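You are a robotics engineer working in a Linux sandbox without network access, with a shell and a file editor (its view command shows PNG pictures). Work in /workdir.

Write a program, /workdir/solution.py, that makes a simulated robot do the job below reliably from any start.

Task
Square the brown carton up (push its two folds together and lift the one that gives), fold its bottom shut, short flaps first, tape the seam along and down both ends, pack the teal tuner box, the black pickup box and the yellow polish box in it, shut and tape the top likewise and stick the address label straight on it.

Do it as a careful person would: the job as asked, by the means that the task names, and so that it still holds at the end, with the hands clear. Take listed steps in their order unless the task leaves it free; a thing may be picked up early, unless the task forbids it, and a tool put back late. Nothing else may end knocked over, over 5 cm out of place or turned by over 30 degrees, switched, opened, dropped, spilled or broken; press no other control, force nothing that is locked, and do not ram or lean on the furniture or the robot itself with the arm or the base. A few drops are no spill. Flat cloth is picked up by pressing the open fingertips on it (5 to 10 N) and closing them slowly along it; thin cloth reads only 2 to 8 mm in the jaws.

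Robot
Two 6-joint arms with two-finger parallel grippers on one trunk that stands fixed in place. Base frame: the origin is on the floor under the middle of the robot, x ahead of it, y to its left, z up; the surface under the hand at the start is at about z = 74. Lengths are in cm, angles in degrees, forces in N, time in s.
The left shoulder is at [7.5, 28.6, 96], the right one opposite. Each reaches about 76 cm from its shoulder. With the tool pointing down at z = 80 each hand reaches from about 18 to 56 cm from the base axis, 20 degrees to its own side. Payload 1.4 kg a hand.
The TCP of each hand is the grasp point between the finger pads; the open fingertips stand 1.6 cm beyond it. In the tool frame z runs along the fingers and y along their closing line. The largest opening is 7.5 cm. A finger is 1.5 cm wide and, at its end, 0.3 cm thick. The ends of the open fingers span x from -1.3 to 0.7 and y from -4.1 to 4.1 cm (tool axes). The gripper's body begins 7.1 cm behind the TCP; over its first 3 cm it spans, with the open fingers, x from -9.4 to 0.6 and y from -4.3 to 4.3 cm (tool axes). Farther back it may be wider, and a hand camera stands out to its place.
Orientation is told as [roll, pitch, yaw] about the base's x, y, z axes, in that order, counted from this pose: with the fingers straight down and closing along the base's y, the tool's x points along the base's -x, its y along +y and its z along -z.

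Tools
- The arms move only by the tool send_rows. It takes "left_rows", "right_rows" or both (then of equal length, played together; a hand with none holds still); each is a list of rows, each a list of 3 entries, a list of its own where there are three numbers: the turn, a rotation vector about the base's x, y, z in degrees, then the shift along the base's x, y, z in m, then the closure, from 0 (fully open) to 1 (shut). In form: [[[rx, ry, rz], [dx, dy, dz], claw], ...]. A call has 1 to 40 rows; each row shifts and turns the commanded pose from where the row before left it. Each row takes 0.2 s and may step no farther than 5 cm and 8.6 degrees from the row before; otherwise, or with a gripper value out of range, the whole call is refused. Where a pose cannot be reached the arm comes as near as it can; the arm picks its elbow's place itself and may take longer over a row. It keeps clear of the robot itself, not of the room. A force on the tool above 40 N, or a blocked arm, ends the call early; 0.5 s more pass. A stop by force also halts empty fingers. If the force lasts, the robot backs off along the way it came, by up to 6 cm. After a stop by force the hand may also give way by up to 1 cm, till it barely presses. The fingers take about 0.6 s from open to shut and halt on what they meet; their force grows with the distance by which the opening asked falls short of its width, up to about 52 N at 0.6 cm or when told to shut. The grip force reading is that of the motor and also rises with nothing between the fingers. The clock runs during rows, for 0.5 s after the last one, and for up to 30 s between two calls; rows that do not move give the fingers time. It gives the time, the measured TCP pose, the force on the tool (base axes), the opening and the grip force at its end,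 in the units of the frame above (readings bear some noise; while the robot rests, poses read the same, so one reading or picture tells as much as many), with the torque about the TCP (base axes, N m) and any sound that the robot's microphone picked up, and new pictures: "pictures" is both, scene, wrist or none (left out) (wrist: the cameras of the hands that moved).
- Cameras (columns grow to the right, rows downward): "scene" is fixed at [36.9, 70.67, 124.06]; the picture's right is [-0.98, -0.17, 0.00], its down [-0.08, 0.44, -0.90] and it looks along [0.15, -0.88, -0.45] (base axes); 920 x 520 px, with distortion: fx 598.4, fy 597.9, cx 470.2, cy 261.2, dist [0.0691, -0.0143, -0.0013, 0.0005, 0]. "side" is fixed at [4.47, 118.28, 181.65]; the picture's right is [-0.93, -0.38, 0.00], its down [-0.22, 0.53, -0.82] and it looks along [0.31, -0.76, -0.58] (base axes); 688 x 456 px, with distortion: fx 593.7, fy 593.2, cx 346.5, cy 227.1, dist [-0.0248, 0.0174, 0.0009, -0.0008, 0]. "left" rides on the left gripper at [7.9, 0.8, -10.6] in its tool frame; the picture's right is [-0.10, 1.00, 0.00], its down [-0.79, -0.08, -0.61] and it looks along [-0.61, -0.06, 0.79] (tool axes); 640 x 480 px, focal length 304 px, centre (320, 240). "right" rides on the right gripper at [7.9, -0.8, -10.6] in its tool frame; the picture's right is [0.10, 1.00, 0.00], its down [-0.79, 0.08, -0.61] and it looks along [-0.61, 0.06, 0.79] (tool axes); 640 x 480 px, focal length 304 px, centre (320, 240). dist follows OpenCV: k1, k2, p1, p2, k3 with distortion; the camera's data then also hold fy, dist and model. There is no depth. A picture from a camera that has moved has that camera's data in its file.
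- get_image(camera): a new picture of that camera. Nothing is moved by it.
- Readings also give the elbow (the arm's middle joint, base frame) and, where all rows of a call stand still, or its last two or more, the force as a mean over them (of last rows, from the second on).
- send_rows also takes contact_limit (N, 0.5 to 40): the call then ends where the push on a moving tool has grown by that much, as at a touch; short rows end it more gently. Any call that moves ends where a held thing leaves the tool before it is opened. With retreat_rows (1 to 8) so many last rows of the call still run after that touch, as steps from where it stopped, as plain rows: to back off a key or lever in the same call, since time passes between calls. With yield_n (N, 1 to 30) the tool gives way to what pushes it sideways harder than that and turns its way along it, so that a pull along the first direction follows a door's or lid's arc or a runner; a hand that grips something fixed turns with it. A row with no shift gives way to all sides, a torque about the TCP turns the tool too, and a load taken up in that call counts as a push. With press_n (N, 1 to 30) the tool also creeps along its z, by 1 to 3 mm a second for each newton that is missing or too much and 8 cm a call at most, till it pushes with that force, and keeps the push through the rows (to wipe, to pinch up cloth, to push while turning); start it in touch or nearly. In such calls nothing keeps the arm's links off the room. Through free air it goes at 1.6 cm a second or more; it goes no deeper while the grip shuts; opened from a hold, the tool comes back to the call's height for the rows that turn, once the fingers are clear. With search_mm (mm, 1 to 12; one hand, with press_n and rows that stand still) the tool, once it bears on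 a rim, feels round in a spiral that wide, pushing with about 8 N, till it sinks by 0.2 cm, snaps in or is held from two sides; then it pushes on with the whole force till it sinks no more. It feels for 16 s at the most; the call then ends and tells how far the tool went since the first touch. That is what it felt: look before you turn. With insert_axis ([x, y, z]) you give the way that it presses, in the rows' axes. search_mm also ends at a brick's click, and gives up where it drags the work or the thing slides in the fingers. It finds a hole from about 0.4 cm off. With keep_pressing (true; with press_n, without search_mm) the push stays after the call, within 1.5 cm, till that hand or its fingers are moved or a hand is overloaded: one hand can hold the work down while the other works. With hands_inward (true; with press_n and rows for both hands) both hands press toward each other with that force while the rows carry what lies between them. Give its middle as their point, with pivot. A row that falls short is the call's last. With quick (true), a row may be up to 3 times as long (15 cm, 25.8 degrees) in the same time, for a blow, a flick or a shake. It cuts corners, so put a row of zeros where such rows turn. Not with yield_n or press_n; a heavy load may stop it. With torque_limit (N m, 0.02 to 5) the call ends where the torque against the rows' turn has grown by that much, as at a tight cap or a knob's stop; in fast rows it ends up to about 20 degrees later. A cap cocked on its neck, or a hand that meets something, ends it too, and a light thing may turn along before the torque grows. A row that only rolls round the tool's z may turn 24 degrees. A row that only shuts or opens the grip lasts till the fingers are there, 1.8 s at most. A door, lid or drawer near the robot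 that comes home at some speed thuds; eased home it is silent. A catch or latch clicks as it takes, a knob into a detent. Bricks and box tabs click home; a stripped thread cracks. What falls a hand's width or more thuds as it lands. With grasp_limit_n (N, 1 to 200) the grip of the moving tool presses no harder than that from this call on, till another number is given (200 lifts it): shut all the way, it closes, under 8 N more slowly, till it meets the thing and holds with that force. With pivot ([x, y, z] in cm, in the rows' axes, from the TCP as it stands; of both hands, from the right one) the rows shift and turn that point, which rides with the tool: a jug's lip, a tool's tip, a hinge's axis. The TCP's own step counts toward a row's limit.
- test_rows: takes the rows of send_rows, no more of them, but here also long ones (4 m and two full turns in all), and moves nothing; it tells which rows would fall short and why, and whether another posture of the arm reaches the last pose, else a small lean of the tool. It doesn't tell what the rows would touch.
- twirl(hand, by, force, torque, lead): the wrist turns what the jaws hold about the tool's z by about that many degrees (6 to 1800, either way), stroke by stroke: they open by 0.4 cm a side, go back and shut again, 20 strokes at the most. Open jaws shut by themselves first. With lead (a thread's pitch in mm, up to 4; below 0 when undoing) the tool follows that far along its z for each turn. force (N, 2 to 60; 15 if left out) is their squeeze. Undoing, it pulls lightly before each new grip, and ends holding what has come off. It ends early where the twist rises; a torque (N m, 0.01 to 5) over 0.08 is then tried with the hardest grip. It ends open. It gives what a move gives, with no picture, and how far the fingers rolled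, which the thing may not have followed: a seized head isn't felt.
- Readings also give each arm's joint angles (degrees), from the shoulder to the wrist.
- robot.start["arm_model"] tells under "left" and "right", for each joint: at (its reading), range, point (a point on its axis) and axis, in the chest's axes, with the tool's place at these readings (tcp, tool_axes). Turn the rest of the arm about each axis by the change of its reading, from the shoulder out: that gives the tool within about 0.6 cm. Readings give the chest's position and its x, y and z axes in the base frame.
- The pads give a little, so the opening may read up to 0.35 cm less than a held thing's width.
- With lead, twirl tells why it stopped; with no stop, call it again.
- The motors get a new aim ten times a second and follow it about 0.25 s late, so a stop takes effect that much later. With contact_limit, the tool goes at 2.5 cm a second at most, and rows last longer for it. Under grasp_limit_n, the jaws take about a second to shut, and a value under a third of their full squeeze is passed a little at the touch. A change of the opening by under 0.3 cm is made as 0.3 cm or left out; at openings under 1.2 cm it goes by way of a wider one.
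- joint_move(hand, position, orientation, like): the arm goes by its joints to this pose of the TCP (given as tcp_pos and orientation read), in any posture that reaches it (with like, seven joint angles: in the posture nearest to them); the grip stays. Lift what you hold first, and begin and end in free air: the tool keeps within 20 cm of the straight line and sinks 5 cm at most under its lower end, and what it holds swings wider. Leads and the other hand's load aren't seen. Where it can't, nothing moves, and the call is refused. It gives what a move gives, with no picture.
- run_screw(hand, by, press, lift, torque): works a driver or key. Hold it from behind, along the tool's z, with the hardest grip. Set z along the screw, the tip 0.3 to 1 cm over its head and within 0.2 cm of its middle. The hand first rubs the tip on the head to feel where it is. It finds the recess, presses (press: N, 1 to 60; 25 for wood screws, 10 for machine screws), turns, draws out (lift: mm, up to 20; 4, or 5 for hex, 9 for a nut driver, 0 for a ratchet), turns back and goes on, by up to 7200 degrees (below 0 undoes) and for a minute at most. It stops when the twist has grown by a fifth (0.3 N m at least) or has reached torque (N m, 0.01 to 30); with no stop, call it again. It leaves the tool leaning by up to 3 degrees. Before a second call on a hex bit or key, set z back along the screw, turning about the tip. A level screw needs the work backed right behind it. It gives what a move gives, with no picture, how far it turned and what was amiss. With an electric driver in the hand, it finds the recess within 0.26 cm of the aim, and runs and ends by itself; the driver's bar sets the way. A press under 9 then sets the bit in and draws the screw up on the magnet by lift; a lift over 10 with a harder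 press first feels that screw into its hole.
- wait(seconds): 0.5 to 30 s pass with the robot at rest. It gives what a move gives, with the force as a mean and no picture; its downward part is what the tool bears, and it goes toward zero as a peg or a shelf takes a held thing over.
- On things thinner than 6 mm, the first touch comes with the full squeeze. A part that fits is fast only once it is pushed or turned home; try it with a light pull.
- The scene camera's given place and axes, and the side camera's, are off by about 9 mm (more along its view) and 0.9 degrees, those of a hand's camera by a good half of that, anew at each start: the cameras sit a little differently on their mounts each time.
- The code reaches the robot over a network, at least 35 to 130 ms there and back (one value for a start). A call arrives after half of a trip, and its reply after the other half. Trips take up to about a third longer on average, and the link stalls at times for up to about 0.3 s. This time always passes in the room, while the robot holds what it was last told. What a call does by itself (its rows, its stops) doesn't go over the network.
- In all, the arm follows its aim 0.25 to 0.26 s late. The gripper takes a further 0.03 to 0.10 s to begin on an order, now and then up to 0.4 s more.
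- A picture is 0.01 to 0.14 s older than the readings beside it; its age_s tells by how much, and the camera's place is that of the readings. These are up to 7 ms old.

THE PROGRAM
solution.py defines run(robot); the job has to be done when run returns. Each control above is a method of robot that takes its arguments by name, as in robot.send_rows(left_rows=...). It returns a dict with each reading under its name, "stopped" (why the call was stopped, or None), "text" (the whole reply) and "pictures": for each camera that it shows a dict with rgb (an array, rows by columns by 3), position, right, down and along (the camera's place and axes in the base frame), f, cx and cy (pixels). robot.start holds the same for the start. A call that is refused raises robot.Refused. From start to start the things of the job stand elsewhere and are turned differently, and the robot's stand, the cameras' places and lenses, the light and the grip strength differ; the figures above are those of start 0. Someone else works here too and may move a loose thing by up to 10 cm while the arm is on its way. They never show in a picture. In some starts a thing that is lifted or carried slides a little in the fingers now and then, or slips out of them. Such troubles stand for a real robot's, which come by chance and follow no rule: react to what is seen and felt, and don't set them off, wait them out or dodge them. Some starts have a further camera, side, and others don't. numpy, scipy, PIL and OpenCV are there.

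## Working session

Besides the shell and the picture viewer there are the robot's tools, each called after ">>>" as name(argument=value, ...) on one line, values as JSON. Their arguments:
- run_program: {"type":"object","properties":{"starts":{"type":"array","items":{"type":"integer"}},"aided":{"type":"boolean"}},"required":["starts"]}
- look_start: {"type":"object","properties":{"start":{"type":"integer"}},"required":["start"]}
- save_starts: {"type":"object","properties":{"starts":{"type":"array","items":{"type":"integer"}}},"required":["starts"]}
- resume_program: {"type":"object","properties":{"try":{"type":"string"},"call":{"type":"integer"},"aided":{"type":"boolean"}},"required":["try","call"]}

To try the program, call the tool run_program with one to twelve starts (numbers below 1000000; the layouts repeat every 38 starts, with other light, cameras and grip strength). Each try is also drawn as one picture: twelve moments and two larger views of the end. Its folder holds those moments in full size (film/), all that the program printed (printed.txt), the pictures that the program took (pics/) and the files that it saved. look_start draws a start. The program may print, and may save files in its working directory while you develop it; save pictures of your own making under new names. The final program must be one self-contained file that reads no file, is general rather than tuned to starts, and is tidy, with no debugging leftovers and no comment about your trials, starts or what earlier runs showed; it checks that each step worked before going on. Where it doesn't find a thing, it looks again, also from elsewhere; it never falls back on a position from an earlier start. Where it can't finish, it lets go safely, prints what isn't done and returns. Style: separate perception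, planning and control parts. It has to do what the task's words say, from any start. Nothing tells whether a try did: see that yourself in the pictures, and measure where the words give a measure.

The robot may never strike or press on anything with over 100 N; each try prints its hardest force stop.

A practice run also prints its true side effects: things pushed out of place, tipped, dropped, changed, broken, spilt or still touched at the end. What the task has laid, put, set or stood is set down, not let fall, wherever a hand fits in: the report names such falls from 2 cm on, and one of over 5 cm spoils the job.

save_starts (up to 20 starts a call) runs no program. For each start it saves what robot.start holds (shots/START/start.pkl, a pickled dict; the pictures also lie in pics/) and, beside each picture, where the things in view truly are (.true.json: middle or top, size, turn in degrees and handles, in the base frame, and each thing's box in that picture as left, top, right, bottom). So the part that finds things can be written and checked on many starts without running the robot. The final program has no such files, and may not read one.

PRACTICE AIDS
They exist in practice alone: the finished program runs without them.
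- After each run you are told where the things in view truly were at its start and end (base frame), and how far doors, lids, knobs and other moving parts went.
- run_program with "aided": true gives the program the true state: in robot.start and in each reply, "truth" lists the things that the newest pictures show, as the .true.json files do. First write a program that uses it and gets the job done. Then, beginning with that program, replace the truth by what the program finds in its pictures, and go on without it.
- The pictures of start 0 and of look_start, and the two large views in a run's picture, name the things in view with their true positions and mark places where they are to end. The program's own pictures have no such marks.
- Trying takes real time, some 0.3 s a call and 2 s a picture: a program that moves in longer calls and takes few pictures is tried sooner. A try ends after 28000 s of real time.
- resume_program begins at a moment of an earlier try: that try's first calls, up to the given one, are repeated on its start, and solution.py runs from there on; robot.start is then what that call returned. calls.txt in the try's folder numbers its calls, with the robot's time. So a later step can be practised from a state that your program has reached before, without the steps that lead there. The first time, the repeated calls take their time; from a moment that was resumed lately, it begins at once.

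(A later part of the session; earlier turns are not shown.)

>>> run_program(starts=[39,40,41,42,44,45,48,49,51,53], aided=true)

```text
start 39: the program ran to its end; ended at 1718 s after 875 calls; force stops 1, the hardest at 40 N; side effects: none; picture: runs/091_start39/film.png
truly, at the start (base frame, cm): brown carton middle [39.7, -1.7, 74.2], turned -67.0 degrees; teal tuner box middle [42.8, -36.3, 76.0], turned -71.0 degrees; brown carton inside top [35.6, -3.5, 82.3], turned -67.0 degrees; black pickup box middle [30.3, -32.9, 75.7], turned -91.0 degrees; yellow polish box middle [30.7, -45.0, 75.7], turned 21.0 degrees; address label middle [54.8, -39.2, 81.5], turned -70.0 degrees; brown carton left bottom flap middle [30.5, -2.4, 74.8], turned to 0.0 degrees (shut 90.0, open 0.0); brown carton front bottom flap middle [31.3, -5.3, 74.2], turned to 0.0 degrees (shut 90.0, open 0.0); brown carton left wall middle [38.6, 1.0, 74.8], turned to 2.0 degrees (shut 90.0, open 0.0); brown carton back bottom flap middle [37.5, -20.0, 75.1], turned to 0.0 degrees (shut 90.0, open 0.0); brown carton left top flap middle [46.6, 4.4, 74.8], turned to 0.0 degrees (shut 90.0, open 0.0); brown carton back wall middle [45.9, -16.5, 75.1], turned to 178.0 degrees (shut 90.0, open 0.0); brown carton front top flap middle [48.2, 1.8, 74.2], turned to 0.0 degrees (shut 90.0, open 0.0); brown carton back top flap middle [54.4, -12.9, 75.1], turned to 0.0 degrees (shut 90.0, open 0.0); red tape gun middle [42.0, 22.4, 76.9], turned 10.0 degrees; label feeder middle [57.2, -38.3, 77.7], turned -70.0 degrees
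truly, at the end (base frame, cm): brown carton middle [46.1, -8.6, 79.2], turned -144.0 degrees; teal tuner box middle [41.6, 3.2, 76.7], turned 37.0 degrees; brown carton inside top [41.3, -2.0, 74.8], turned -144.0 degrees; black pickup box middle [46.7, -3.2, 76.4], turned -141.0 degrees; yellow polish box middle [46.4, -2.8, 79.9], turned 39.0 degrees; address label middle [38.9, 0.5, 84.5], turned -54.0 degrees; grey bar magnet middle [32.5, 38.5, 74.4], turned -90.0 degrees; grey bar magnet middle [37.5, 38.5, 74.4], turned -90.0 degrees; red tape gun middle [41.9, 22.3, 76.9], turned 10.0 degrees; wound coil middle [44.0, 38.0, 74.7], turned -90.0 degrees; brown carton right top flap middle [35.4, -6.2, 83.9], turned to 89.9 degrees (shut 90.0, open 0.0); brown carton right wall middle [32.2, -8.6, 79.2], turned to 89.0 degrees (shut 90.0, open 0.0); wound coil middle [50.0, 38.0, 74.7], turned -90.0 degrees; brown carton front top flap middle [43.7, -5.3, 84.3], turned to 90.2 degrees (shut 90.0, open 0.0); brown carton back wall middle [36.3, 4.5, 79.2], turned to 91.0 degrees (shut 90.0, open 0.0); brown carton back top flap middle [38.7, 1.2, 84.3], turned to 90.2 degrees (shut 90.0, open 0.0)
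truly, parts that move: brown carton left bottom flap turns from 90 (shut) to 0 (open) degrees: 0 at the start, 0 to 93.5 on the way, 89.7 at the end; brown carton front bottom flap turns from 90 (shut) to 0 (open) degrees: 0 at the start, -1.4 to 90.3 on the way, 90 at the end; brown carton left wall turns from 90 (shut) to 0 (open) degrees: 2 at the start, 2 to 135.1 on the way, 89 at the end; brown carton back bottom flap turns from 90 (shut) to 0 (open) degrees: 0 at the start, -2.1 to 90.3 on the way, 90 at the end; brown carton left top flap turns from 90 (shut) to 0 (open) degrees: 0 at the start, -1.8 to 93.2 on the way, 89.9 at the end; brown carton back wall turns from 90 (shut) to 0 (open) degrees: 178 at the start, 45 to 178 on the way, 91 at the end; brown carton front top flap turns from 90 (shut) to 0 (open) degrees: 0 at the start, 0 to 90.3 on the way, 90.2 at the end; brown carton back top flap turns from 90 (shut) to 0 (open) degrees: 0 at the start, -1.1 to 90.3 on the way, 90.2 at the end
all done

start 40: the program crashed; ended at 148 s after 84 calls; force stops 1, the hardest at 45 N; side effects: none; picture: runs/091_start40/film.png
truly, at the start (base frame, cm): brown carton middle [44.7, 11.1, 74.2], turned -72.0 degrees; teal tuner box middle [53.8, -23.6, 76.0], turned 1.0 degrees; brown carton inside top [40.4, 9.7, 82.3], turned -72.0 degrees; black pickup box middle [32.4, -31.9, 75.7], turned 95.0 degrees; yellow polish box middle [50.9, -33.5, 75.7], turned 101.0 degrees; address label middle [69.5, -28.2, 81.5], turned -77.0 degrees; brown carton left bottom flap middle [35.4, 11.3, 74.8], turned to 0.0 degrees (shut 90.0, open 0.0); brown carton front bottom flap middle [36.0, 8.3, 74.2], turned to 0.0 degrees (shut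 90.0, open 0.0); brown carton back bottom flap middle [40.8, -6.9, 75.1], turned to 0.0 degrees (shut 90.0, open 0.0); grey bar magnet middle [37.5, 48.5, 74.4], turned -90.0 degrees; brown carton left wall middle [43.8, 14.0, 74.8], turned to 2.0 degrees (shut 90.0, open 0.0); grey bar magnet middle [42.5, 48.5, 74.4], turned -90.0 degrees; brown carton back wall middle [49.5, -4.2, 75.1], turned to 178.0 degrees (shut 90.0, open 0.0); brown carton left top flap middle [52.1, 16.6, 74.8], turned to 0.0 degrees (shut 90.0, open 0.0); wound coil middle [49.0, 48.0, 74.7], turned -90.0 degrees; red tape gun middle [52.5, 33.5, 76.9], turned 5.0 degrees
truly, at the end (base frame, cm): brown carton middle [46.5, 6.2, 74.2], turned -73.0 degrees; teal tuner box middle [53.8, -23.7, 76.0], turned 1.0 degrees; brown carton inside top [42.3, 4.9, 82.3], turned -73.0 degrees; black pickup box middle [32.4, -31.9, 75.7], turned 95.0 degrees; yellow polish box middle [50.9, -33.5, 75.7], turned 101.0 degrees; address label middle [69.5, -28.2, 81.5], turned -77.0 degrees; grey bar magnet middle [37.5, 48.5, 74.4], turned -90.0 degrees; brown carton back bottom flap middle [42.3, -11.1, 79.0], turned to -0.0 degrees (shut 90.0, open 0.0); brown carton right bottom flap middle [43.7, -14.2, 76.4], turned to -0.0 degrees (shut 90.0, open 0.0); grey bar magnet middle [42.5, 48.5, 74.4], turned -90.0 degrees; red tape gun middle [52.5, 33.5, 76.9], turned 5.0 degrees; brown carton left bottom flap middle [37.2, 6.9, 76.8], turned to 0.0 degrees (shut 90.0, open 0.0); wound coil middle [49.0, 48.0, 74.7], turned -90.0 degrees; brown carton left wall middle [45.5, 9.5, 76.8], turned to 16.3 degrees (shut 90.0, open 0.0); brown carton back wall middle [51.0, -8.4, 79.0], turned to 163.7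 degrees (shut 90.0, open 0.0); brown carton left top flap middle [53.9, 12.0, 76.8], turned to 0.0 degrees (shut 90.0, open 0.0)
truly, parts that move: brown carton left bottom flap turns from 90 (shut) to 0 (open) degrees: 0 at the start, 0 to 0 on the way, 0 at the end; brown carton front bottom flap turns from 90 (shut) to 0 (open) degrees: 0 at the start, 0 to 1.3 on the way, 0.9 at the end; brown carton back bottom flap turns from 90 (shut) to 0 (open) degrees: 0 at the start, 0 to 0 on the way, -0 at the end; brown carton left wall turns from 90 (shut) to 0 (open) degrees: 2 at the start, 2 to 57 on the way, 16.3 at the end; brown carton back wall turns from 90 (shut) to 0 (open) degrees: 178 at the start, 123 to 178 on the way, 163.7 at the end; brown carton left top flap turns from 90 (shut) to 0 (open) degrees: 0 at the start, 0 to 0 on the way, 0 at the end; brown carton back top flap turns from 90 (shut) to 0 (open) degrees: 0 at the start, 0 to 0 on the way, -0 at the end; brown carton front top flap turns from 90 (shut) to 0 (open) degrees: 0 at the start, 0 to 0.3 on the way, 0.3 at the end
Traceback (most recent call last):
  File "solution.py", line 3033, in run
    spy, job = rig(robot); hooks(spy, job); play(spy, job, ALL)
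                                            ~~~~^^^^^^^^^^^^^^^
  File "solution.py", line 3008, in play
    try: job.do(getattr(job, step.rstrip("2")), TRIES)
         ~~~~~~^^^^^^^^^^^^^^^^^^^^^^^^^^^^^^^^^^^^^^^
  File "solution.py", line 2793, in do
    return step(again=attempt > 0)
  File "solution.py", line 2820, in square_up
    self.squaring.true_up(self.squaring.square())
                          ~~~~~~~~~~~~~~~~~~~~^^
  File "solution.py", line 2244, in square
    stages, after = self.approach(tip)
                    ~~~~~~~~~~~~~^^^^^
  File "solution.py", line 2277, in approach
    found = eyes.places[CARTON]
            ~~~~~~~~~~~^^^^^^^^
KeyError: 'brown carton'

start 41: the program ran to its end; ended at 817 s after 384 calls; force stops 0; side effects: none; picture: runs/091_start41/film.png
truly, at the start (base frame, cm): brown carton middle [54.1, 8.7, 74.2], turned -106.0 degrees; teal tuner box middle [48.1, -24.9, 76.0], turned -80.0 degrees; brown carton inside top [49.8, 9.9, 82.3], turned -106.0 degrees; black pickup box middle [39.2, -25.2, 75.7], turned -81.0 degrees; yellow polish box middle [40.2, -35.7, 75.7], turned -173.0 degrees; address label middle [59.9, -34.5, 81.5], turned -70.0 degrees; brown carton back bottom flap middle [40.8, -4.1, 75.1], turned to 0.0 degrees (shut 90.0, open 0.0); brown carton right bottom flap middle [40.3, -7.1, 74.5], turned to -0.0 degrees (shut 90.0, open 0.0); brown carton front bottom flap middle [45.3, 11.3, 74.2], turned to 0.0 degrees (shut 90.0, open 0.0); brown carton left bottom flap middle [46.5, 14.0, 74.8], turned to 0.0 degrees (shut 90.0, open 0.0); brown carton right wall middle [48.7, -9.6, 74.5], turned to 2.0 degrees (shut 90.0, open 0.0); brown carton back wall middle [49.5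, -6.7, 75.1], turned to 178.0 degrees (shut 90.0, open 0.0); brown carton right top flap middle [57.1, -12.0, 74.5], turned to -0.0 degrees (shut 90.0, open 0.0); brown carton left wall middle [54.9, 11.6, 74.8], turned to 2.0 degrees (shut 90.0, open 0.0); brown carton back top flap middle [58.3, -9.3, 75.1], turned to 0.0 degrees (shut 90.0, open 0.0); label feeder middle [62.4, -33.6, 77.7], turned -70.0 degrees
truly, at the end (base frame, cm): brown carton middle [47.8, -7.7, 79.2], turned -144.0 degrees; teal tuner box middle [43.1, 3.4, 76.7], turned -146.0 degrees; brown carton inside top [43.0, -1.0, 74.8], turned -144.0 degrees; black pickup box middle [48.3, -2.6, 76.4], turned -143.0 degrees; yellow polish box middle [47.4, -2.1, 79.9], turned -145.0 degrees; address label middle [41.0, 1.3, 84.5], turned -55.0 degrees; brown carton right top flap middle [37.3, -5.1, 83.9], turned to 89.9 degrees (shut 90.0, open 0.0); brown carton right wall middle [33.9, -7.5, 79.2], turned to 89.9 degrees (shut 90.0, open 0.0); grey bar magnet middle [42.5, 48.5, 74.4], turned -90.0 degrees; brown carton back wall middle [38.3, 5.7, 79.2], turned to 90.1 degrees (shut 90.0, open 0.0); brown carton back top flap middle [40.6, 2.3, 84.3], turned to 90.2 degrees (shut 90.0, open 0.0); brown carton front top flap middle [45.4, -4.3, 84.3], turned to 90.2 degrees (shut 90.0, open 0.0); red tape gun middle [53.6, 34.1, 76.9], turned 0.0 degrees; grey bar magnet middle [47.5, 48.5, 74.4], turned -90.0 degrees; brown carton left top flap middle [48.8, 3.2, 83.9], turned to 89.9 degrees (shut 90.0, open 0.0); wound coil middle [54.0, 48.0, 74.7], turned -90.0 degrees
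truly, parts that move: brown carton back bottom flap turns from 90 (shut) to 0 (open) degrees: 0 at the start, -2.1 to 90.3 on the way, 90 at the end; brown carton right bottom flap turns from 90 (shut) to 0 (open) degrees: -0 at the start, -0 to 99 on the way, 89.9 at the end; brown carton front bottom flap turns from 90 (shut) to 0 (open) degrees: 0 at the start, -1.5 to 90.3 on the way, 90 at the end; brown carton left bottom flap turns from 90 (shut) to 0 (open) degrees: 0 at the start, 0 to 95 on the way, 89.7 at the end; brown carton right wall turns from 90 (shut) to 0 (open) degrees: 2 at the start, 2 to 135.1 on the way, 89.9 at the end; brown carton back wall turns from 90 (shut) to 0 (open) degrees: 178 at the start, 45 to 178 on the way, 90.1 at the end; brown carton right top flap turns from 90 (shut) to 0 (open) degrees: -0 at the start, -1.3 to 96.6 on the way, 89.9 at the end; brown carton left wall turns from 90 (shut) to 0 (open) degrees: 2 at the start, 2 to 135.1 on the way, 89.9 at the end
all done

start 42: the program ran to its end; ended at 815 s after 386 calls; force stops 0; side effects: none; picture: runs/091_start42/film.png
truly, at the start (base frame, cm): brown carton middle [52.5, 2.0, 74.2], turned -107.0 degrees; teal tuner box middle [44.4, -28.5, 76.0], turned 5.0 degrees; brown carton inside top [48.2, 3.3, 82.3], turned -107.0 degrees; black pickup box middle [34.1, -28.5, 75.7], turned -87.0 degrees; yellow polish box middle [50.8, -39.8, 75.7], turned -103.0 degrees; address label middle [63.6, -35.1, 81.5], turned -68.0 degrees; brown carton front bottom flap middle [43.8, 4.6, 74.2], turned to 0.0 degrees (shut 90.0, open 0.0); brown carton left bottom flap middle [45.0, 7.4, 74.8], turned to 0.0 degrees (shut 90.0, open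 0.0); brown carton right bottom flap middle [38.6, -13.6, 74.5], turned to -0.0 degrees (shut 90.0, open 0.0); brown carton back bottom flap middle [39.1, -10.6, 75.1], turned to 0.0 degrees (shut 90.0, open 0.0); brown carton right wall middle [46.9, -16.2, 74.5], turned to 2.0 degrees (shut 90.0, open 0.0); brown carton back wall middle [47.8, -13.3, 75.1], turned to 178.0 degrees (shut 90.0, open 0.0); brown carton right top flap middle [55.3, -18.8, 74.5], turned to -0.0 degrees (shut 90.0, open 0.0); brown carton left wall middle [53.4, 4.8, 74.8], turned to 2.0 degrees (shut 90.0, open 0.0); brown carton back top flap middle [56.5, -16.0, 75.1], turned to 0.0 degrees (shut 90.0, open 0.0); label feeder middle [66.0, -34.1, 77.7], turned -68.0 degrees
truly, at the end (base frame, cm): brown carton middle [48.1, -6.7, 79.2], turned -143.0 degrees; teal tuner box middle [42.9, 4.5, 76.7], turned 37.0 degrees; brown carton inside top [43.2, -0.2, 74.8], turned -143.0 degrees; black pickup box middle [47.7, -2.0, 76.4], turned -142.0 degrees; yellow polish box middle [47.0, -1.5, 79.9], turned 39.0 degrees; address label middle [40.8, 2.3, 84.5], turned -51.0 degrees; grey bar magnet middle [37.5, 43.5, 74.4], turned -90.0 degrees; red tape gun middle [47.4, 28.0, 76.9], turned 0.0 degrees; grey bar magnet middle [42.5, 43.5, 74.4], turned -90.0 degrees; brown carton right top flap middle [37.4, -4.5, 83.9], turned to 89.9 degrees (shut 90.0, open 0.0); brown carton right wall middle [34.2, -7.0, 79.2], turned to 89.3 degrees (shut 90.0, open 0.0); wound coil middle [49.0, 43.0, 74.7], turned -90.0 degrees; brown carton back wall middle [38.1, 6.2, 79.2], turned to 90.7 degrees (shut 90.0, open 0.0); brown carton back top flap middle [40.5, 3.0, 84.3], turned to 90.1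 degrees (shut 90.0, open 0.0); brown carton front top flap middle [45.7, -3.5, 84.3], turned to 90.2 degrees (shut 90.0, open 0.0); brown carton left top flap middle [48.8, 4.0, 83.9], turned to 89.9 degrees (shut 90.0, open 0.0)
truly, parts that move: brown carton front bottom flap turns from 90 (shut) to 0 (open) degrees: 0 at the start, -1.4 to 90.3 on the way, 90 at the end; brown carton left bottom flap turns from 90 (shut) to 0 (open) degrees: 0 at the start, 0 to 94.1 on the way, 89.7 at the end; brown carton right bottom flap turns from 90 (shut) to 0 (open) degrees: -0 at the start, -0 to 101.7 on the way, 89.7 at the end; brown carton back bottom flap turns from 90 (shut) to 0 (open) degrees: 0 at the start, -2.2 to 90.3 on the way, 90 at the end; brown carton right wall turns from 90 (shut) to 0 (open) degrees: 2 at the start, 2 to 135.1 on the way, 89.3 at the end; brown carton back wall turns from 90 (shut) to 0 (open) degrees: 178 at the start, 45 to 178 on the way, 90.7 at the end; brown carton right top flap turns from 90 (shut) to 0 (open) degrees: -0 at the start, -1.5 to 98.8 on the way, 89.9 at the end; brown carton left wall turns from 90 (shut) to 0 (open) degrees: 2 at the start, 2 to 135.1 on the way, 89.3 at the end
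all done

start 44: the program ran to its end; ended at 856 s after 411 calls; force stops 0; side effects: none; picture: runs/091_start44/film.png
truly, at the start (base frame, cm): brown carton middle [45.8, 9.6, 74.2], turned -83.0 degrees; teal tuner box middle [44.3, -23.6, 76.0], turned -79.0 degrees; brown carton inside top [41.3, 9.0, 82.3], turned -83.0 degrees; black pickup box middle [35.3, -26.2, 75.7], turned 91.0 degrees; yellow polish box middle [56.2, -25.9, 75.7], turned 113.0 degrees; address label middle [69.1, -29.3, 81.5], turned -78.0 degrees; brown carton left bottom flap middle [36.7, 11.5, 74.8], turned to 0.0 degrees (shut 90.0, open 0.0); brown carton front bottom flap middle [36.7, 8.5, 74.2], turned to 0.0 degrees (shut 90.0, open 0.0); brown carton right bottom flap middle [39.3, -10.3, 74.5], turned to -0.0 degrees (shut 90.0, open 0.0); brown carton back bottom flap middle [38.5, -7.4, 75.1], turned to 0.0 degrees (shut 90.0, open 0.0); brown carton left wall middle [45.4, 12.5, 74.8], turned to 2.0 degrees (shut 90.0, open 0.0); brown carton back wall middle [47.6, -6.3, 75.1], turned to 178.0 degrees (shut 90.0, open 0.0); brown carton left top flap middle [54.1, 13.5, 74.8], turned to 0.0 degrees (shut 90.0, open 0.0); brown carton front top flap middle [54.8, 10.6, 74.2], turned to 0.0 degrees (shut 90.0, open 0.0); brown carton back top flap middle [56.7, -5.3, 75.1], turned to 0.0 degrees (shut 90.0, open 0.0); red tape gun middle [49.6, 30.9, 76.9], turned 2.0 degrees
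truly, at the end (base frame, cm): brown carton middle [47.8, -7.1, 79.2], turned -145.0 degrees; teal tuner box middle [43.2, 4.3, 76.7], turned -146.0 degrees; brown carton inside top [43.2, -0.4, 74.8], turned -145.0 degrees; black pickup box middle [47.9, -2.7, 76.4], turned 34.0 degrees; yellow polish box middle [47.0, -1.9, 79.9], turned -144.0 degrees; address label middle [40.4, 2.8, 84.5], turned -55.0 degrees; grey bar magnet middle [37.5, 48.5, 74.4], turned -90.0 degrees; brown carton right top flap middle [37.3, -4.4, 83.9], turned to 89.9 degrees (shut 90.0, open 0.0); red tape gun middle [49.5, 30.7, 76.9], turned 3.0 degrees; brown carton right wall middle [33.9, -6.8, 79.2], turned to 89.7 degrees (shut 90.0, open 0.0); grey bar magnet middle [42.5, 48.5, 74.4], turned -90.0 degrees; brown carton back wall middle [38.4, 6.3, 79.2], turned to 90.3 degrees (shut 90.0, open 0.0); brown carton back top flap middle [40.8, 3.0, 84.3], turned to 90.2 degrees (shut 90.0, open 0.0); brown carton front top flap middle [45.5, -3.8, 84.3], turned to 90.2 degrees (shut 90.0, open 0.0); wound coil middle [49.0, 48.0, 74.7], turned -90.0 degrees; brown carton left top flap middle [49.0, 3.6, 83.9], turned to 89.9 degrees (shut 90.0, open 0.0)
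truly, parts that move: brown carton left bottom flap turns from 90 (shut) to 0 (open) degrees: 0 at the start, 0 to 92.9 on the way, 89.7 at the end; brown carton front bottom flap turns from 90 (shut) to 0 (open) degrees: 0 at the start, -1.5 to 90.3 on the way, 90 at the end; brown carton right bottom flap turns from 90 (shut) to 0 (open) degrees: -0 at the start, -0.4 to 100.3 on the way, 89.9 at the end; brown carton back bottom flap turns from 90 (shut) to 0 (open) degrees: 0 at the start, -2.2 to 90.3 on the way, 90 at the end; brown carton left wall turns from 90 (shut) to 0 (open) degrees: 2 at the start, 2 to 135.1 on the way, 89.7 at the end; brown carton back wall turns from 90 (shut) to 0 (open) degrees: 178 at the start, 45 to 178 on the way, 90.3 at the end; brown carton left top flap turns from 90 (shut) to 0 (open) degrees: 0 at the start, 0 to 96.2 on the way, 89.9 at the end; brown carton front top flap turns from 90 (shut) to 0 (open) degrees: 0 at the start, 0 to 90.3 on the way, 90.2 at the end
all done

start 45: the program ran to its end; ended at 827 s after 378 calls; force stops 0; side effects: none; picture: runs/091_start45/film.png
truly, at the start (base frame, cm): brown carton middle [46.5, 0.5, 74.2], turned -90.0 degrees; teal tuner box middle [48.5, -44.8, 76.0], turned -158.0 degrees; brown carton inside top [42.0, 0.5, 82.3], turned -90.0 degrees; black pickup box middle [34.5, -37.0, 75.7], turned -90.0 degrees; yellow polish box middle [51.9, -32.3, 75.7], turned 82.0 degrees; address label middle [63.5, -38.0, 81.5], turned -90.0 degrees; brown carton left bottom flap middle [37.8, 3.5, 74.8], turned to 0.0 degrees (shut 90.0, open 0.0); brown carton front bottom flap middle [37.4, 0.5, 74.2], turned to 0.0 degrees (shut 90.0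, open 0.0); brown carton right bottom flap middle [37.8, -18.5, 74.5], turned to -0.0 degrees (shut 90.0, open 0.0); brown carton back bottom flap middle [37.4, -15.5, 75.1], turned to 0.0 degrees (shut 90.0, open 0.0); brown carton left wall middle [46.5, 3.5, 74.8], turned to 2.0 degrees (shut 90.0, open 0.0); brown carton back wall middle [46.5, -15.5, 75.1], turned to 178.0 degrees (shut 90.0, open 0.0); brown carton left top flap middle [55.2, 3.5, 74.8], turned to 0.0 degrees (shut 90.0, open 0.0); brown carton back top flap middle [55.6, -15.5, 75.1], turned to 0.0 degrees (shut 90.0, open 0.0); brown carton front top flap middle [55.6, 0.5, 74.2], turned to 0.0 degrees (shut 90.0, open 0.0); red tape gun middle [48.9, 22.2, 76.9], turned 5.0 degrees
truly, at the end (base frame, cm): brown carton middle [48.6, -7.8, 79.2], turned -142.0 degrees; teal tuner box middle [43.5, 3.3, 76.7], turned -142.0 degrees; brown carton inside top [43.5, -1.4, 74.8], turned -142.0 degrees; black pickup box middle [48.6, -3.4, 76.4], turned -142.0 degrees; yellow polish box middle [47.8, -2.7, 79.9], turned 39.0 degrees; address label middle [41.3, 1.4, 84.5], turned -52.0 degrees; grey bar magnet middle [37.5, 38.5, 74.4], turned -90.0 degrees; grey bar magnet middle [42.5, 38.5, 74.4], turned -90.0 degrees; brown carton right top flap middle [38.1, -5.8, 83.9], turned to 89.9 degrees (shut 90.0, open 0.0); brown carton right wall middle [34.8, -8.3, 79.2], turned to 90.5 degrees (shut 90.0, open 0.0); wound coil middle [49.0, 38.0, 74.7], turned -90.0 degrees; red tape gun middle [48.8, 22.3, 76.9], turned 6.0 degrees; brown carton back wall middle [38.6, 5.1, 79.2], turned to 89.5 degrees (shut 90.0, open 0.0); brown carton front top flap middle [46.1, -4.6, 84.3], turned to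 90.2 degrees (shut 90.0, open 0.0); brown carton back top flap middle [41.1, 1.9, 84.3], turned to 90.1 degrees (shut 90.0, open 0.0); wound coil middle [55.0, 38.0, 74.7], turned -90.0 degrees
truly, parts that move: brown carton left bottom flap turns from 90 (shut) to 0 (open) degrees: 0 at the start, 0 to 94.2 on the way, 89.7 at the end; brown carton front bottom flap turns from 90 (shut) to 0 (open) degrees: 0 at the start, -1.5 to 90.3 on the way, 90 at the end; brown carton right bottom flap turns from 90 (shut) to 0 (open) degrees: -0 at the start, -0 to 101.7 on the way, 89.8 at the end; brown carton back bottom flap turns from 90 (shut) to 0 (open) degrees: 0 at the start, -2.1 to 90.3 on the way, 90 at the end; brown carton left wall turns from 90 (shut) to 0 (open) degrees: 2 at the start, 2 to 135.1 on the way, 90.5 at the end; brown carton back wall turns from 90 (shut) to 0 (open) degrees: 178 at the start, 45 to 178 on the way, 89.5 at the end; brown carton left top flap turns from 90 (shut) to 0 (open) degrees: 0 at the start, 0 to 95 on the way, 89.9 at the end; brown carton back top flap turns from 90 (shut) to 0 (open) degrees: 0 at the start, -3.4 to 90.3 on the way, 90.1 at the end
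all done

start 48: the program ran to its end; ended at 804 s after 397 calls; force stops 0; side effects: none; picture: runs/091_start48/film.png
truly, at the start (base frame, cm): brown carton middle [48.4, 10.2, 74.2], turned -100.0 degrees; teal tuner box middle [37.6, -25.3, 76.0], turned 43.0 degrees; brown carton inside top [44.0, 11.0, 82.3], turned -100.0 degrees; black pickup box middle [33.7, -36.4, 75.7], turned 8.0 degrees; yellow polish box middle [50.8, -27.9, 75.7], turned 44.0 degrees; address label middle [63.8, -33.3, 81.5], turned -96.0 degrees; brown carton back bottom flap middle [36.6, -3.9, 75.1], turned to 0.0 degrees (shut 90.0, open 0.0); brown carton right bottom flap middle [36.4, -6.9, 74.5], turned to -0.0 degrees (shut 90.0, open 0.0); brown carton front bottom flap middle [39.4, 11.8, 74.2], turned to 0.0 degrees (shut 90.0, open 0.0); brown carton left bottom flap middle [40.3, 14.7, 74.8], turned to 0.0 degrees (shut 90.0, open 0.0); brown carton right wall middle [45.0, -8.5, 74.5], turned to 2.0 degrees (shut 90.0, open 0.0); brown carton back wall middle [45.6, -5.5, 75.1], turned to 178.0 degrees (shut 90.0, open 0.0); brown carton right top flap middle [53.6, -10.0, 74.5], turned to -0.0 degrees (shut 90.0, open 0.0); brown carton left wall middle [48.9, 13.2, 74.8], turned to 2.0 degrees (shut 90.0, open 0.0); brown carton back top flap middle [54.6, -7.1, 75.1], turned to 0.0 degrees (shut 90.0, open 0.0); brown carton front top flap middle [57.4, 8.6, 74.2], turned to 0.0 degrees (shut 90.0, open 0.0)
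truly, at the end (base frame, cm): brown carton middle [48.3, -7.5, 79.2], turned -142.0 degrees; teal tuner box middle [43.3, 3.7, 76.7], turned 35.0 degrees; brown carton inside top [43.3, -1.0, 74.8], turned -142.0 degrees; black pickup box middle [48.3, -2.9, 76.4], turned 38.0 degrees; yellow polish box middle [47.4, -2.3, 79.9], turned 38.0 degrees; address label middle [41.3, 1.5, 84.5], turned -52.0 degrees; brown carton right top flap middle [37.8, -5.4, 83.9], turned to 89.9 degrees (shut 90.0, open 0.0); grey bar magnet middle [37.5, 48.5, 74.4], turned -90.0 degrees; brown carton right wall middle [34.5, -7.8, 79.2], turned to 90.6 degrees (shut 90.0, open 0.0); red tape gun middle [50.5, 33.3, 76.9], turned 4.0 degrees; grey bar magnet middle [42.5, 48.5, 74.4], turned -90.0 degrees; brown carton back wall middle [38.4, 5.5, 79.2], turned to 89.4 degrees (shut 90.0, open 0.0); brown carton back top flap middle [40.9, 2.3, 84.3], turned to 90.1 degrees (shut 90.0, open 0.0); brown carton front top flap middle [45.8, -4.3, 84.3], turned to 90.2 degrees (shut 90.0, open 0.0); wound coil middle [49.0, 48.0, 74.7], turned -90.0 degrees; brown carton left top flap middle [48.9, 3.5, 83.9], turned to 89.9 degrees (shut 90.0, open 0.0)
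truly, parts that move: brown carton back bottom flap turns from 90 (shut) to 0 (open) degrees: 0 at the start, -2.2 to 90.3 on the way, 90 at the end; brown carton right bottom flap turns from 90 (shut) to 0 (open) degrees: -0 at the start, -0 to 103.3 on the way, 89.8 at the end; brown carton front bottom flap turns from 90 (shut) to 0 (open) degrees: 0 at the start, -1.4 to 90.3 on the way, 90 at the end; brown carton left bottom flap turns from 90 (shut) to 0 (open) degrees: 0 at the start, 0 to 94.9 on the way, 89.7 at the end; brown carton right wall turns from 90 (shut) to 0 (open) degrees: 2 at the start, 2 to 135.1 on the way, 90.6 at the end; brown carton back wall turns from 90 (shut) to 0 (open) degrees: 178 at the start, 45 to 178 on the way, 89.4 at the end; brown carton right top flap turns from 90 (shut) to 0 (open) degrees: -0 at the start, -0.3 to 98.5 on the way, 89.9 at the end; brown carton left wall turns from 90 (shut) to 0 (open) degrees: 2 at the start, 2 to 135.1 on the way, 90.6 at the end
all done

start 49: the program ran to its end; ended at 832 s after 394 calls; force stops 0; side effects: none; picture: runs/091_start49/film.png
truly, at the start (base frame, cm): brown carton middle [39.1, 7.6, 74.2], turned -68.0 degrees; teal tuner box middle [43.4, -28.3, 76.0], turned 80.0 degrees; brown carton inside top [35.0, 5.9, 82.3], turned -68.0 degrees; black pickup box middle [35.3, -32.7, 75.7], turned 93.0 degrees; yellow polish box middle [53.2, -33.6, 75.7], turned -57.0 degrees; address label middle [65.9, -29.4, 81.5], turned -107.0 degrees; brown carton left bottom flap middle [29.9, 7.1, 74.8], turned to 0.0 degrees (shut 90.0, open 0.0); brown carton front bottom flap middle [30.7, 4.2, 74.2], turned to 0.0 degrees (shut 90.0,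 open 0.0); brown carton left wall middle [38.0, 10.4, 74.8], turned to 2.0 degrees (shut 90.0, open 0.0); brown carton back bottom flap middle [36.6, -10.7, 75.1], turned to 0.0 degrees (shut 90.0, open 0.0); brown carton back wall middle [45.1, -7.3, 75.1], turned to 178.0 degrees (shut 90.0, open 0.0); brown carton left top flap middle [46.2, 13.6, 74.8], turned to 0.0 degrees (shut 90.0, open 0.0); brown carton front top flap middle [47.6, 11.0, 74.2], turned to 0.0 degrees (shut 90.0, open 0.0); brown carton back top flap middle [53.5, -3.9, 75.1], turned to 0.0 degrees (shut 90.0, open 0.0); red tape gun middle [47.6, 31.3, 76.9], turned 8.0 degrees; label feeder middle [68.4, -30.2, 77.7], turned -107.0 degrees
truly, at the end (base frame, cm): brown carton middle [48.3, -7.0, 79.2], turned -144.0 degrees; teal tuner box middle [43.5, 4.1, 76.7], turned 37.0 degrees; brown carton inside top [43.5, -0.4, 74.8], turned -144.0 degrees; black pickup box middle [48.7, -2.6, 76.4], turned -144.0 degrees; yellow polish box middle [47.6, -1.7, 79.9], turned 37.0 degrees; address label middle [41.5, 2.3, 84.5], turned -53.0 degrees; red tape gun middle [47.6, 31.1, 76.9], turned 8.0 degrees; grey bar magnet middle [37.5, 48.5, 74.4], turned -90.0 degrees; brown carton right top flap middle [37.7, -4.6, 83.9], turned to 89.9 degrees (shut 90.0, open 0.0); brown carton right wall middle [34.4, -7.0, 79.2], turned to 89.7 degrees (shut 90.0, open 0.0); brown carton back top flap middle [41.0, 2.9, 84.3], turned to 90.2 degrees (shut 90.0, open 0.0); brown carton back wall middle [38.6, 6.2, 79.2], turned to 90.3 degrees (shut 90.0, open 0.0); grey bar magnet middle [42.5, 48.5, 74.4], turned -90.0 degrees; brown carton front top flap middle [45.9, -3.7, 84.3], turned to 90.2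 degrees (shut 90.0, open 0.0); wound coil middle [49.0, 48.0, 74.7], turned -90.0 degrees; brown carton left top flap middle [49.2, 3.8, 83.9], turned to 89.9 degrees (shut 90.0, open 0.0)
truly, parts that move: brown carton left bottom flap turns from 90 (shut) to 0 (open) degrees: 0 at the start, 0 to 95 on the way, 89.7 at the end; brown carton front bottom flap turns from 90 (shut) to 0 (open) degrees: 0 at the start, -1.5 to 90.3 on the way, 90 at the end; brown carton left wall turns from 90 (shut) to 0 (open) degrees: 2 at the start, 2 to 135.1 on the way, 89.7 at the end; brown carton back bottom flap turns from 90 (shut) to 0 (open) degrees: 0 at the start, -2.1 to 90.3 on the way, 90 at the end; brown carton back wall turns from 90 (shut) to 0 (open) degrees: 178 at the start, 45 to 178 on the way, 90.3 at the end; brown carton left top flap turns from 90 (shut) to 0 (open) degrees: 0 at the start, 0 to 94.4 on the way, 89.9 at the end; brown carton front top flap turns from 90 (shut) to 0 (open) degrees: 0 at the start, 0 to 90.3 on the way, 90.2 at the end; brown carton back top flap turns from 90 (shut) to 0 (open) degrees: 0 at the start, -1.6 to 90.3 on the way, 90.2 at the end
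all done

start 51: the program ran to its end; ended at 898 s after 442 calls; force stops 0; side effects: none; picture: runs/091_start51/film.png
truly, at the start (base frame, cm): brown carton middle [49.2, 13.2, 74.2], turned -100.0 degrees; teal tuner box middle [46.9, -23.0, 76.0], turned -95.0 degrees; brown carton inside top [44.8, 14.0, 82.3], turned -100.0 degrees; black pickup box middle [37.5, -27.0, 75.7], turned -99.0 degrees; yellow polish box middle [48.4, -35.0, 75.7], turned -10.0 degrees; address label middle [63.8, -28.3, 81.5], turned -100.0 degrees; brown carton right bottom flap middle [37.3, -4.0, 74.5], turned to -0.0 degrees (shut 90.0, open 0.0); brown carton back bottom flap middle [37.4, -1.0, 75.1], turned to 0.0 degrees (shut 90.0, open 0.0); brown carton right wall middle [45.9, -5.5, 74.5], turned to 2.0 degrees (shut 90.0, open 0.0); brown carton back wall middle [46.4, -2.6, 75.1], turned to 178.0 degrees (shut 90.0, open 0.0); brown carton front bottom flap middle [40.2, 14.8, 74.2], turned to 0.0 degrees (shut 90.0, open 0.0); brown carton left bottom flap middle [41.1, 17.7, 74.8], turned to 0.0 degrees (shut 90.0, open 0.0); brown carton right top flap middle [54.5, -7.0, 74.5], turned to -0.0 degrees (shut 90.0, open 0.0); brown carton back top flap middle [55.4, -4.1, 75.1], turned to 0.0 degrees (shut 90.0, open 0.0); brown carton left wall middle [49.7, 16.2, 74.8], turned to 2.0 degrees (shut 90.0, open 0.0); label feeder middle [66.4, -28.7, 77.7], turned -100.0 degrees
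truly, at the end (base frame, cm): brown carton middle [48.0, -6.9, 79.2], turned -142.0 degrees; teal tuner box middle [43.3, 4.5, 76.7], turned -147.0 degrees; brown carton inside top [43.0, -0.4, 74.8], turned -142.0 degrees; black pickup box middle [48.0, -2.3, 76.4], turned -143.0 degrees; yellow polish box middle [47.4, -1.8, 79.9], turned 37.0 degrees; address label middle [40.6, 2.4, 84.5], turned -52.0 degrees; red tape gun middle [48.3, 33.2, 76.9], turned -2.0 degrees; brown carton right top flap middle [37.4, -4.7, 83.9], turned to 89.9 degrees (shut 90.0, open 0.0); grey bar magnet middle [37.5, 48.5, 74.4], turned -90.0 degrees; brown carton right wall middle [34.2, -7.2, 79.2], turned to 90.4 degrees (shut 90.0, open 0.0); grey bar magnet middle [42.5, 48.5, 74.4], turned -90.0 degrees; brown carton back top flap middle [40.6, 2.9, 84.3], turned to 90.1 degrees (shut 90.0, open 0.0); brown carton back wall middle [38.1, 6.2, 79.2], turned to 89.6 degrees (shut 90.0, open 0.0); brown carton front top flap middle [45.5, -3.7, 84.3], turned to 90.2 degrees (shut 90.0, open 0.0); wound coil middle [49.0, 48.0, 74.7], turned -90.0 degrees; brown carton left top flap middle [48.7, 4.0, 83.9], turned to 89.9 degrees (shut 90.0, open 0.0)
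truly, parts that move: brown carton right bottom flap turns from 90 (shut) to 0 (open) degrees: -0 at the start, -0 to 101.4 on the way, 89.9 at the end; brown carton back bottom flap turns from 90 (shut) to 0 (open) degrees: 0 at the start, -2.1 to 90.3 on the way, 90 at the end; brown carton right wall turns from 90 (shut) to 0 (open) degrees: 2 at the start, 2 to 135.1 on the way, 90.4 at the end; brown carton back wall turns from 90 (shut) to 0 (open) degrees: 178 at the start, 45 to 178 on the way, 89.6 at the end; brown carton front bottom flap turns from 90 (shut) to 0 (open) degrees: 0 at the start, -1.5 to 90.3 on the way, 90 at the end; brown carton left bottom flap turns from 90 (shut) to 0 (open) degrees: 0 at the start, 0 to 94.5 on the way, 89.7 at the end; brown carton right top flap turns from 90 (shut) to 0 (open) degrees: -0 at the start, -1.5 to 100.3 on the way, 89.9 at the end; brown carton back top flap turns from 90 (shut) to 0 (open) degrees: 0 at the start, -3.6 to 90.3 on the way, 90.1 at the end
all done

start 53: the program ran to its end; ended at 853 s after 424 calls; force stops 0; side effects: none; picture: runs/091_start53/film.png
truly, at the start (base frame, cm): brown carton middle [46.5, 10.5, 74.2], turned -90.0 degrees; teal tuner box middle [43.0, -27.0, 76.0], turned -90.0 degrees; brown carton inside top [42.0, 10.5, 82.3], turned -90.0 degrees; black pickup box middle [31.9, -25.3, 75.7], turned -70.0 degrees; yellow polish box middle [50.3, -24.7, 75.7], turned 83.0 degrees; address label middle [63.5, -28.0, 81.5], turned -90.0 degrees; brown carton left bottom flap middle [37.8, 13.5, 74.8], turned to 0.0 degrees (shut 90.0, open 0.0); brown carton front bottom flap middle [37.4, 10.5, 74.2], turned to 0.0 degrees (shut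 90.0, open 0.0); brown carton left wall middle [46.5, 13.5, 74.8], turned to 2.0 degrees (shut 90.0, open 0.0); brown carton back bottom flap middle [37.4, -5.5, 75.1], turned to 0.0 degrees (shut 90.0, open 0.0); brown carton right bottom flap middle [37.8, -8.5, 74.5], turned to -0.0 degrees (shut 90.0, open 0.0); brown carton back wall middle [46.5, -5.5, 75.1], turned to 178.0 degrees (shut 90.0, open 0.0); brown carton left top flap middle [55.2, 13.5, 74.8], turned to 0.0 degrees (shut 90.0, open 0.0); brown carton front top flap middle [55.6, 10.5, 74.2], turned to 0.0 degrees (shut 90.0, open 0.0); brown carton back top flap middle [55.6, -5.5, 75.1], turned to 0.0 degrees (shut 90.0, open 0.0); red tape gun middle [48.9, 32.2, 76.9], turned 5.0 degrees
truly, at the end (base frame, cm): brown carton middle [47.8, -7.8, 79.2], turned -143.0 degrees; teal tuner box middle [42.9, 3.4, 76.7], turned -145.0 degrees; brown carton inside top [42.9, -1.3, 74.8], turned -143.0 degrees; black pickup box middle [47.7, -3.2, 76.4], turned -143.0 degrees; yellow polish box middle [47.1, -2.5, 79.9], turned 38.0 degrees; address label middle [40.6, 1.4, 84.5], turned -53.0 degrees; red tape gun middle [49.0, 31.9, 76.9], turned 5.0 degrees; brown carton right top flap middle [37.2, -5.6, 83.9], turned to 89.9 degrees (shut 90.0, open 0.0); grey bar magnet middle [37.5, 48.5, 74.4], turned -90.0 degrees; brown carton right wall middle [34.0, -8.1, 79.2], turned to 90.0 degrees (shut 90.0, open 0.0); grey bar magnet middle [42.5, 48.5, 74.4], turned -90.0 degrees; brown carton back wall middle [37.9, 5.2, 79.2], turned to 90.0 degrees (shut 90.0, open 0.0); brown carton back top flap middle [40.4, 2.0, 84.3], turned to 90.1 degrees (shut 90.0, open 0.0); brown carton front top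 flap middle [45.4, -4.6, 84.3], turned to 90.2 degrees (shut 90.0, open 0.0); wound coil middle [49.0, 48.0, 74.7], turned -90.0 degrees; brown carton left top flap middle [48.5, 3.0, 83.9], turned to 89.9 degrees (shut 90.0, open 0.0)
truly, parts that move: brown carton left bottom flap turns from 90 (shut) to 0 (open) degrees: 0 at the start, 0 to 95 on the way, 89.7 at the end; brown carton front bottom flap turns from 90 (shut) to 0 (open) degrees: 0 at the start, -1.5 to 90.3 on the way, 90 at the end; brown carton left wall turns from 90 (shut) to 0 (open) degrees: 2 at the start, 2 to 135.1 on the way, 90 at the end; brown carton back bottom flap turns from 90 (shut) to 0 (open) degrees: 0 at the start, -2.1 to 90.3 on the way, 90 at the end; brown carton right bottom flap turns from 90 (shut) to 0 (open) degrees: -0 at the start, -0.1 to 101.2 on the way, 89.9 at the end; brown carton back wall turns from 90 (shut) to 0 (open) degrees: 178 at the start, 45 to 178 on the way, 90 at the end; brown carton left top flap turns from 90 (shut) to 0 (open) degrees: 0 at the start, 0 to 93.7 on the way, 89.9 at the end; brown carton front top flap turns from 90 (shut) to 0 (open) degrees: 0 at the start, 0 to 90.3 on the way, 90.2 at the end
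all done
```

```bash
cd /workdir; mkdir -p bak; cp -r src bak/src091; for s in 39 40 41 42 44 45 48 49 51 53; do echo "-- $s $(grep '== tidy' runs/091_start$s/log.txt | cut -d' ' -f6-)"; grep -h "MISHAP\|TAPE\|slip\|label seen" runs/091_start$s/log.txt | grep -v "slip \[-\?0\. \+-\?0\. \+-\?0\. *\] 0\.[0-9]" | sed 's/0\.\([0-9]\)[0-9]/.\1/g; s/, / /g; s/  */ /g' | cut -c1-130; done
```

```text
-- 39 cpu 225 MB 271
 slip [ 0. 0. -0.] 0.1 roller [ 0. 0. -0.]
 slip [0. 0. 0.2] 1.0 roller [0. 0. 0.2]
 TAPE [.0 .1 .3 .9 .9 .9 .9 .9 .9 .9 1.0 1.02 0.0 0.0 0.0] views 2
! MISHAP the hand does not get the teal tuner box into the carton ['pack:2865' 'pack:2643']
! MISHAP the hand does not get the teal tuner box into the carton ['pack:2865' 'pack:2643']
 slip [ 0.1 0. -0. ] 0.1 roller [0.1 0. 0.1]
 slip [-0. 0. 0.1] 0.1 roller [-0. 0. -0.1]
 TAPE [0.0 0.0 .0 .9 .9 .9 .9 .9 .9 1.0 1.02 1.01 0.0 0.0 0.0] views 2
 label seen (array([-0.5 3.3 5.3]) 0.2)
-- 40 
! MISHAP the carton is not as it should be ['square_up:2820' 'true_up:2261' 'tube:2184' 'inspect:2174']
-- 41 cpu 104 MB 276
 slip [-0.3 0. 0.1] 2.1 roller [-0.3 0. -0.8]
 TAPE [.1 .2 .3 .9 .9 0.9 .9 .9 .9 .9 .9 .9 0.0 0.0 0.0] views 2
 slip [-0.2 0. -0. ] 1.5 roller [-0.1 0. -0.5]
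 TAPE [0.0 .0 .1 .9 .9 .9 .9 .9 .9 .9 .9 .9 0.0 0.0 0.0] views 2
 label seen (array([-0.5 2.9 5.3]) -0.4)
-- 42 cpu 99 MB 302
 slip [-0.4 0. 3.1] 0.4 roller [-0.4 0. -2.9]
 slip [-0. 0. 0.1] 0.1 roller [-0. 0. -0.]
 TAPE [.2 .3 .4 .9 .9 .9 .9 .9 .9 .9 .9 1.01 0.0 0.0 0.0] views 2
 slip [ 0.1 0. -0. ] 0.2 roller [0.1 0. 0.1]
 slip [ 0. 0. -0.] 0.4 roller [ 0. 0. -0.1]
 TAPE [0.0 0.0 0.0 .9 .9 .9 .9 .9 .9 1.01 1.01 1.0 0.0 0.0 0.0] views 2
 label seen (array([-0.5 3.3 5.3]) 1.9)
-- 44 cpu 99 MB 328
 slip [-0.1 0. 0.1] 0.5 roller [-0.1 0. -0.3]
 TAPE [.1 .2 .4 0.9 .8 0.9 0.9 .9 .9 .9 .9 .9 0.0 0.0 0.0] views 2
 slip [ 0. 0. -0.] 0.0 roller [0. 0. 0.]
 TAPE [0.0 0.0 0.0 .9 .8 0.9 0.9 .9 .9 .9 .9 .9 0.0 0.0 0.0] views 2
 label seen (array([-0.4 4.2 5.3]) 1.0)
-- 45 cpu 97 MB 307
 slip [0.1 0. 0. ] 0.6 roller [0.1 0. 0.2]
 slip [-0.5 0. 0. ] 4.9 roller [-0.5 0. -1.7]
 TAPE [0.3 .4 .4 .8 .8 .8 .8 .9 0.9 .9 .9 .9 0.0 0.0 0.0] views 2
 slip [0. 0. 0.1] 0.5 roller [0. 0. 0.1]
 slip [-0.2 0. 0. ] 2.0 roller [-0.2 0. -0.7]
 TAPE [0.0 0.0 0.0 .8 .8 .8 0.9 .9 .9 .9 .9 .9 0.0 0.0 0.0] views 2
 label seen (array([-0. 3.5 5.3]) -0.2)
-- 48 cpu 95 MB 302
 slip [-0.1 0. -0. ] 1.3 roller [-0.1 0. -0.5]
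 TAPE [.0 .2 .3 .9 .9 .9 .9 .9 .9 .9 .9 1.0 0.0 0.0 0.0] views 2
 slip [-0.1 0. -0. ] 0.8 roller [-0.1 0. -0.3]
 TAPE [0.0 0.0 0.0 .9 .9 .9 .9 .9 .9 .9 .9 .9 0.0 0.0 0.0] views 2
 label seen (array([-0.3 3.1 5.3]) 0.0)
-- 49 cpu 99 MB 306
 slip [-0.2 0. 0. ] 1.9 roller [-0.2 0. -0.7]
 TAPE [.1 .1 .3 .9 .8 .8 .8 .9 .9 .9 .9 .9 0.0 0.0 0.0] views 2
 TAPE [0.0 0.0 0.0 .9 .9 .9 .9 .9 .9 .9 .9 .9 0.0 0.0 0.0] views 2
 label seen (array([-0. 3.1 5.3]) -0.2)
-- 51 cpu 115 MB 290
 slip [0.1 0. 0.2] 1.3 roller [0. 0. 0.3]
 TAPE [.1 .2 .3 .9 .9 .9 .9 .9 .9 .9 .9 1.0 0.0 0.0 0.0] views 2
 slip [-0.1 0. 0. ] 0.2 roller [-0.1 0. -0.1]
 TAPE [0.0 0.0 0.0 .9 .9 .9 .9 .9 .9 .9 1.01 1.02 0.0 0.0 0.0] views 2
 label seen (array([-0.4 3.5 5.3]) 0.2)
-- 53 cpu 102 MB 296
 slip [-0.1 0. 0.1] 0.3 roller [-0.1 0. -0.1]
 TAPE [.1 .2 .4 .9 .9 .9 .9 .9 .9 .9 .9 .9 0.0 0.0 0.0] views 2
 slip [-0.2 0. 0. ] 1.0 roller [-0.2 0. -0.4]
 TAPE [0.0 0.0 0.0 .9 .9 .9 .9 .9 .9 .9 .9 .9 0.0 0.0 0.0] views 2
 label seen (array([-0.6 3.2 5.3]) -1.3)
```

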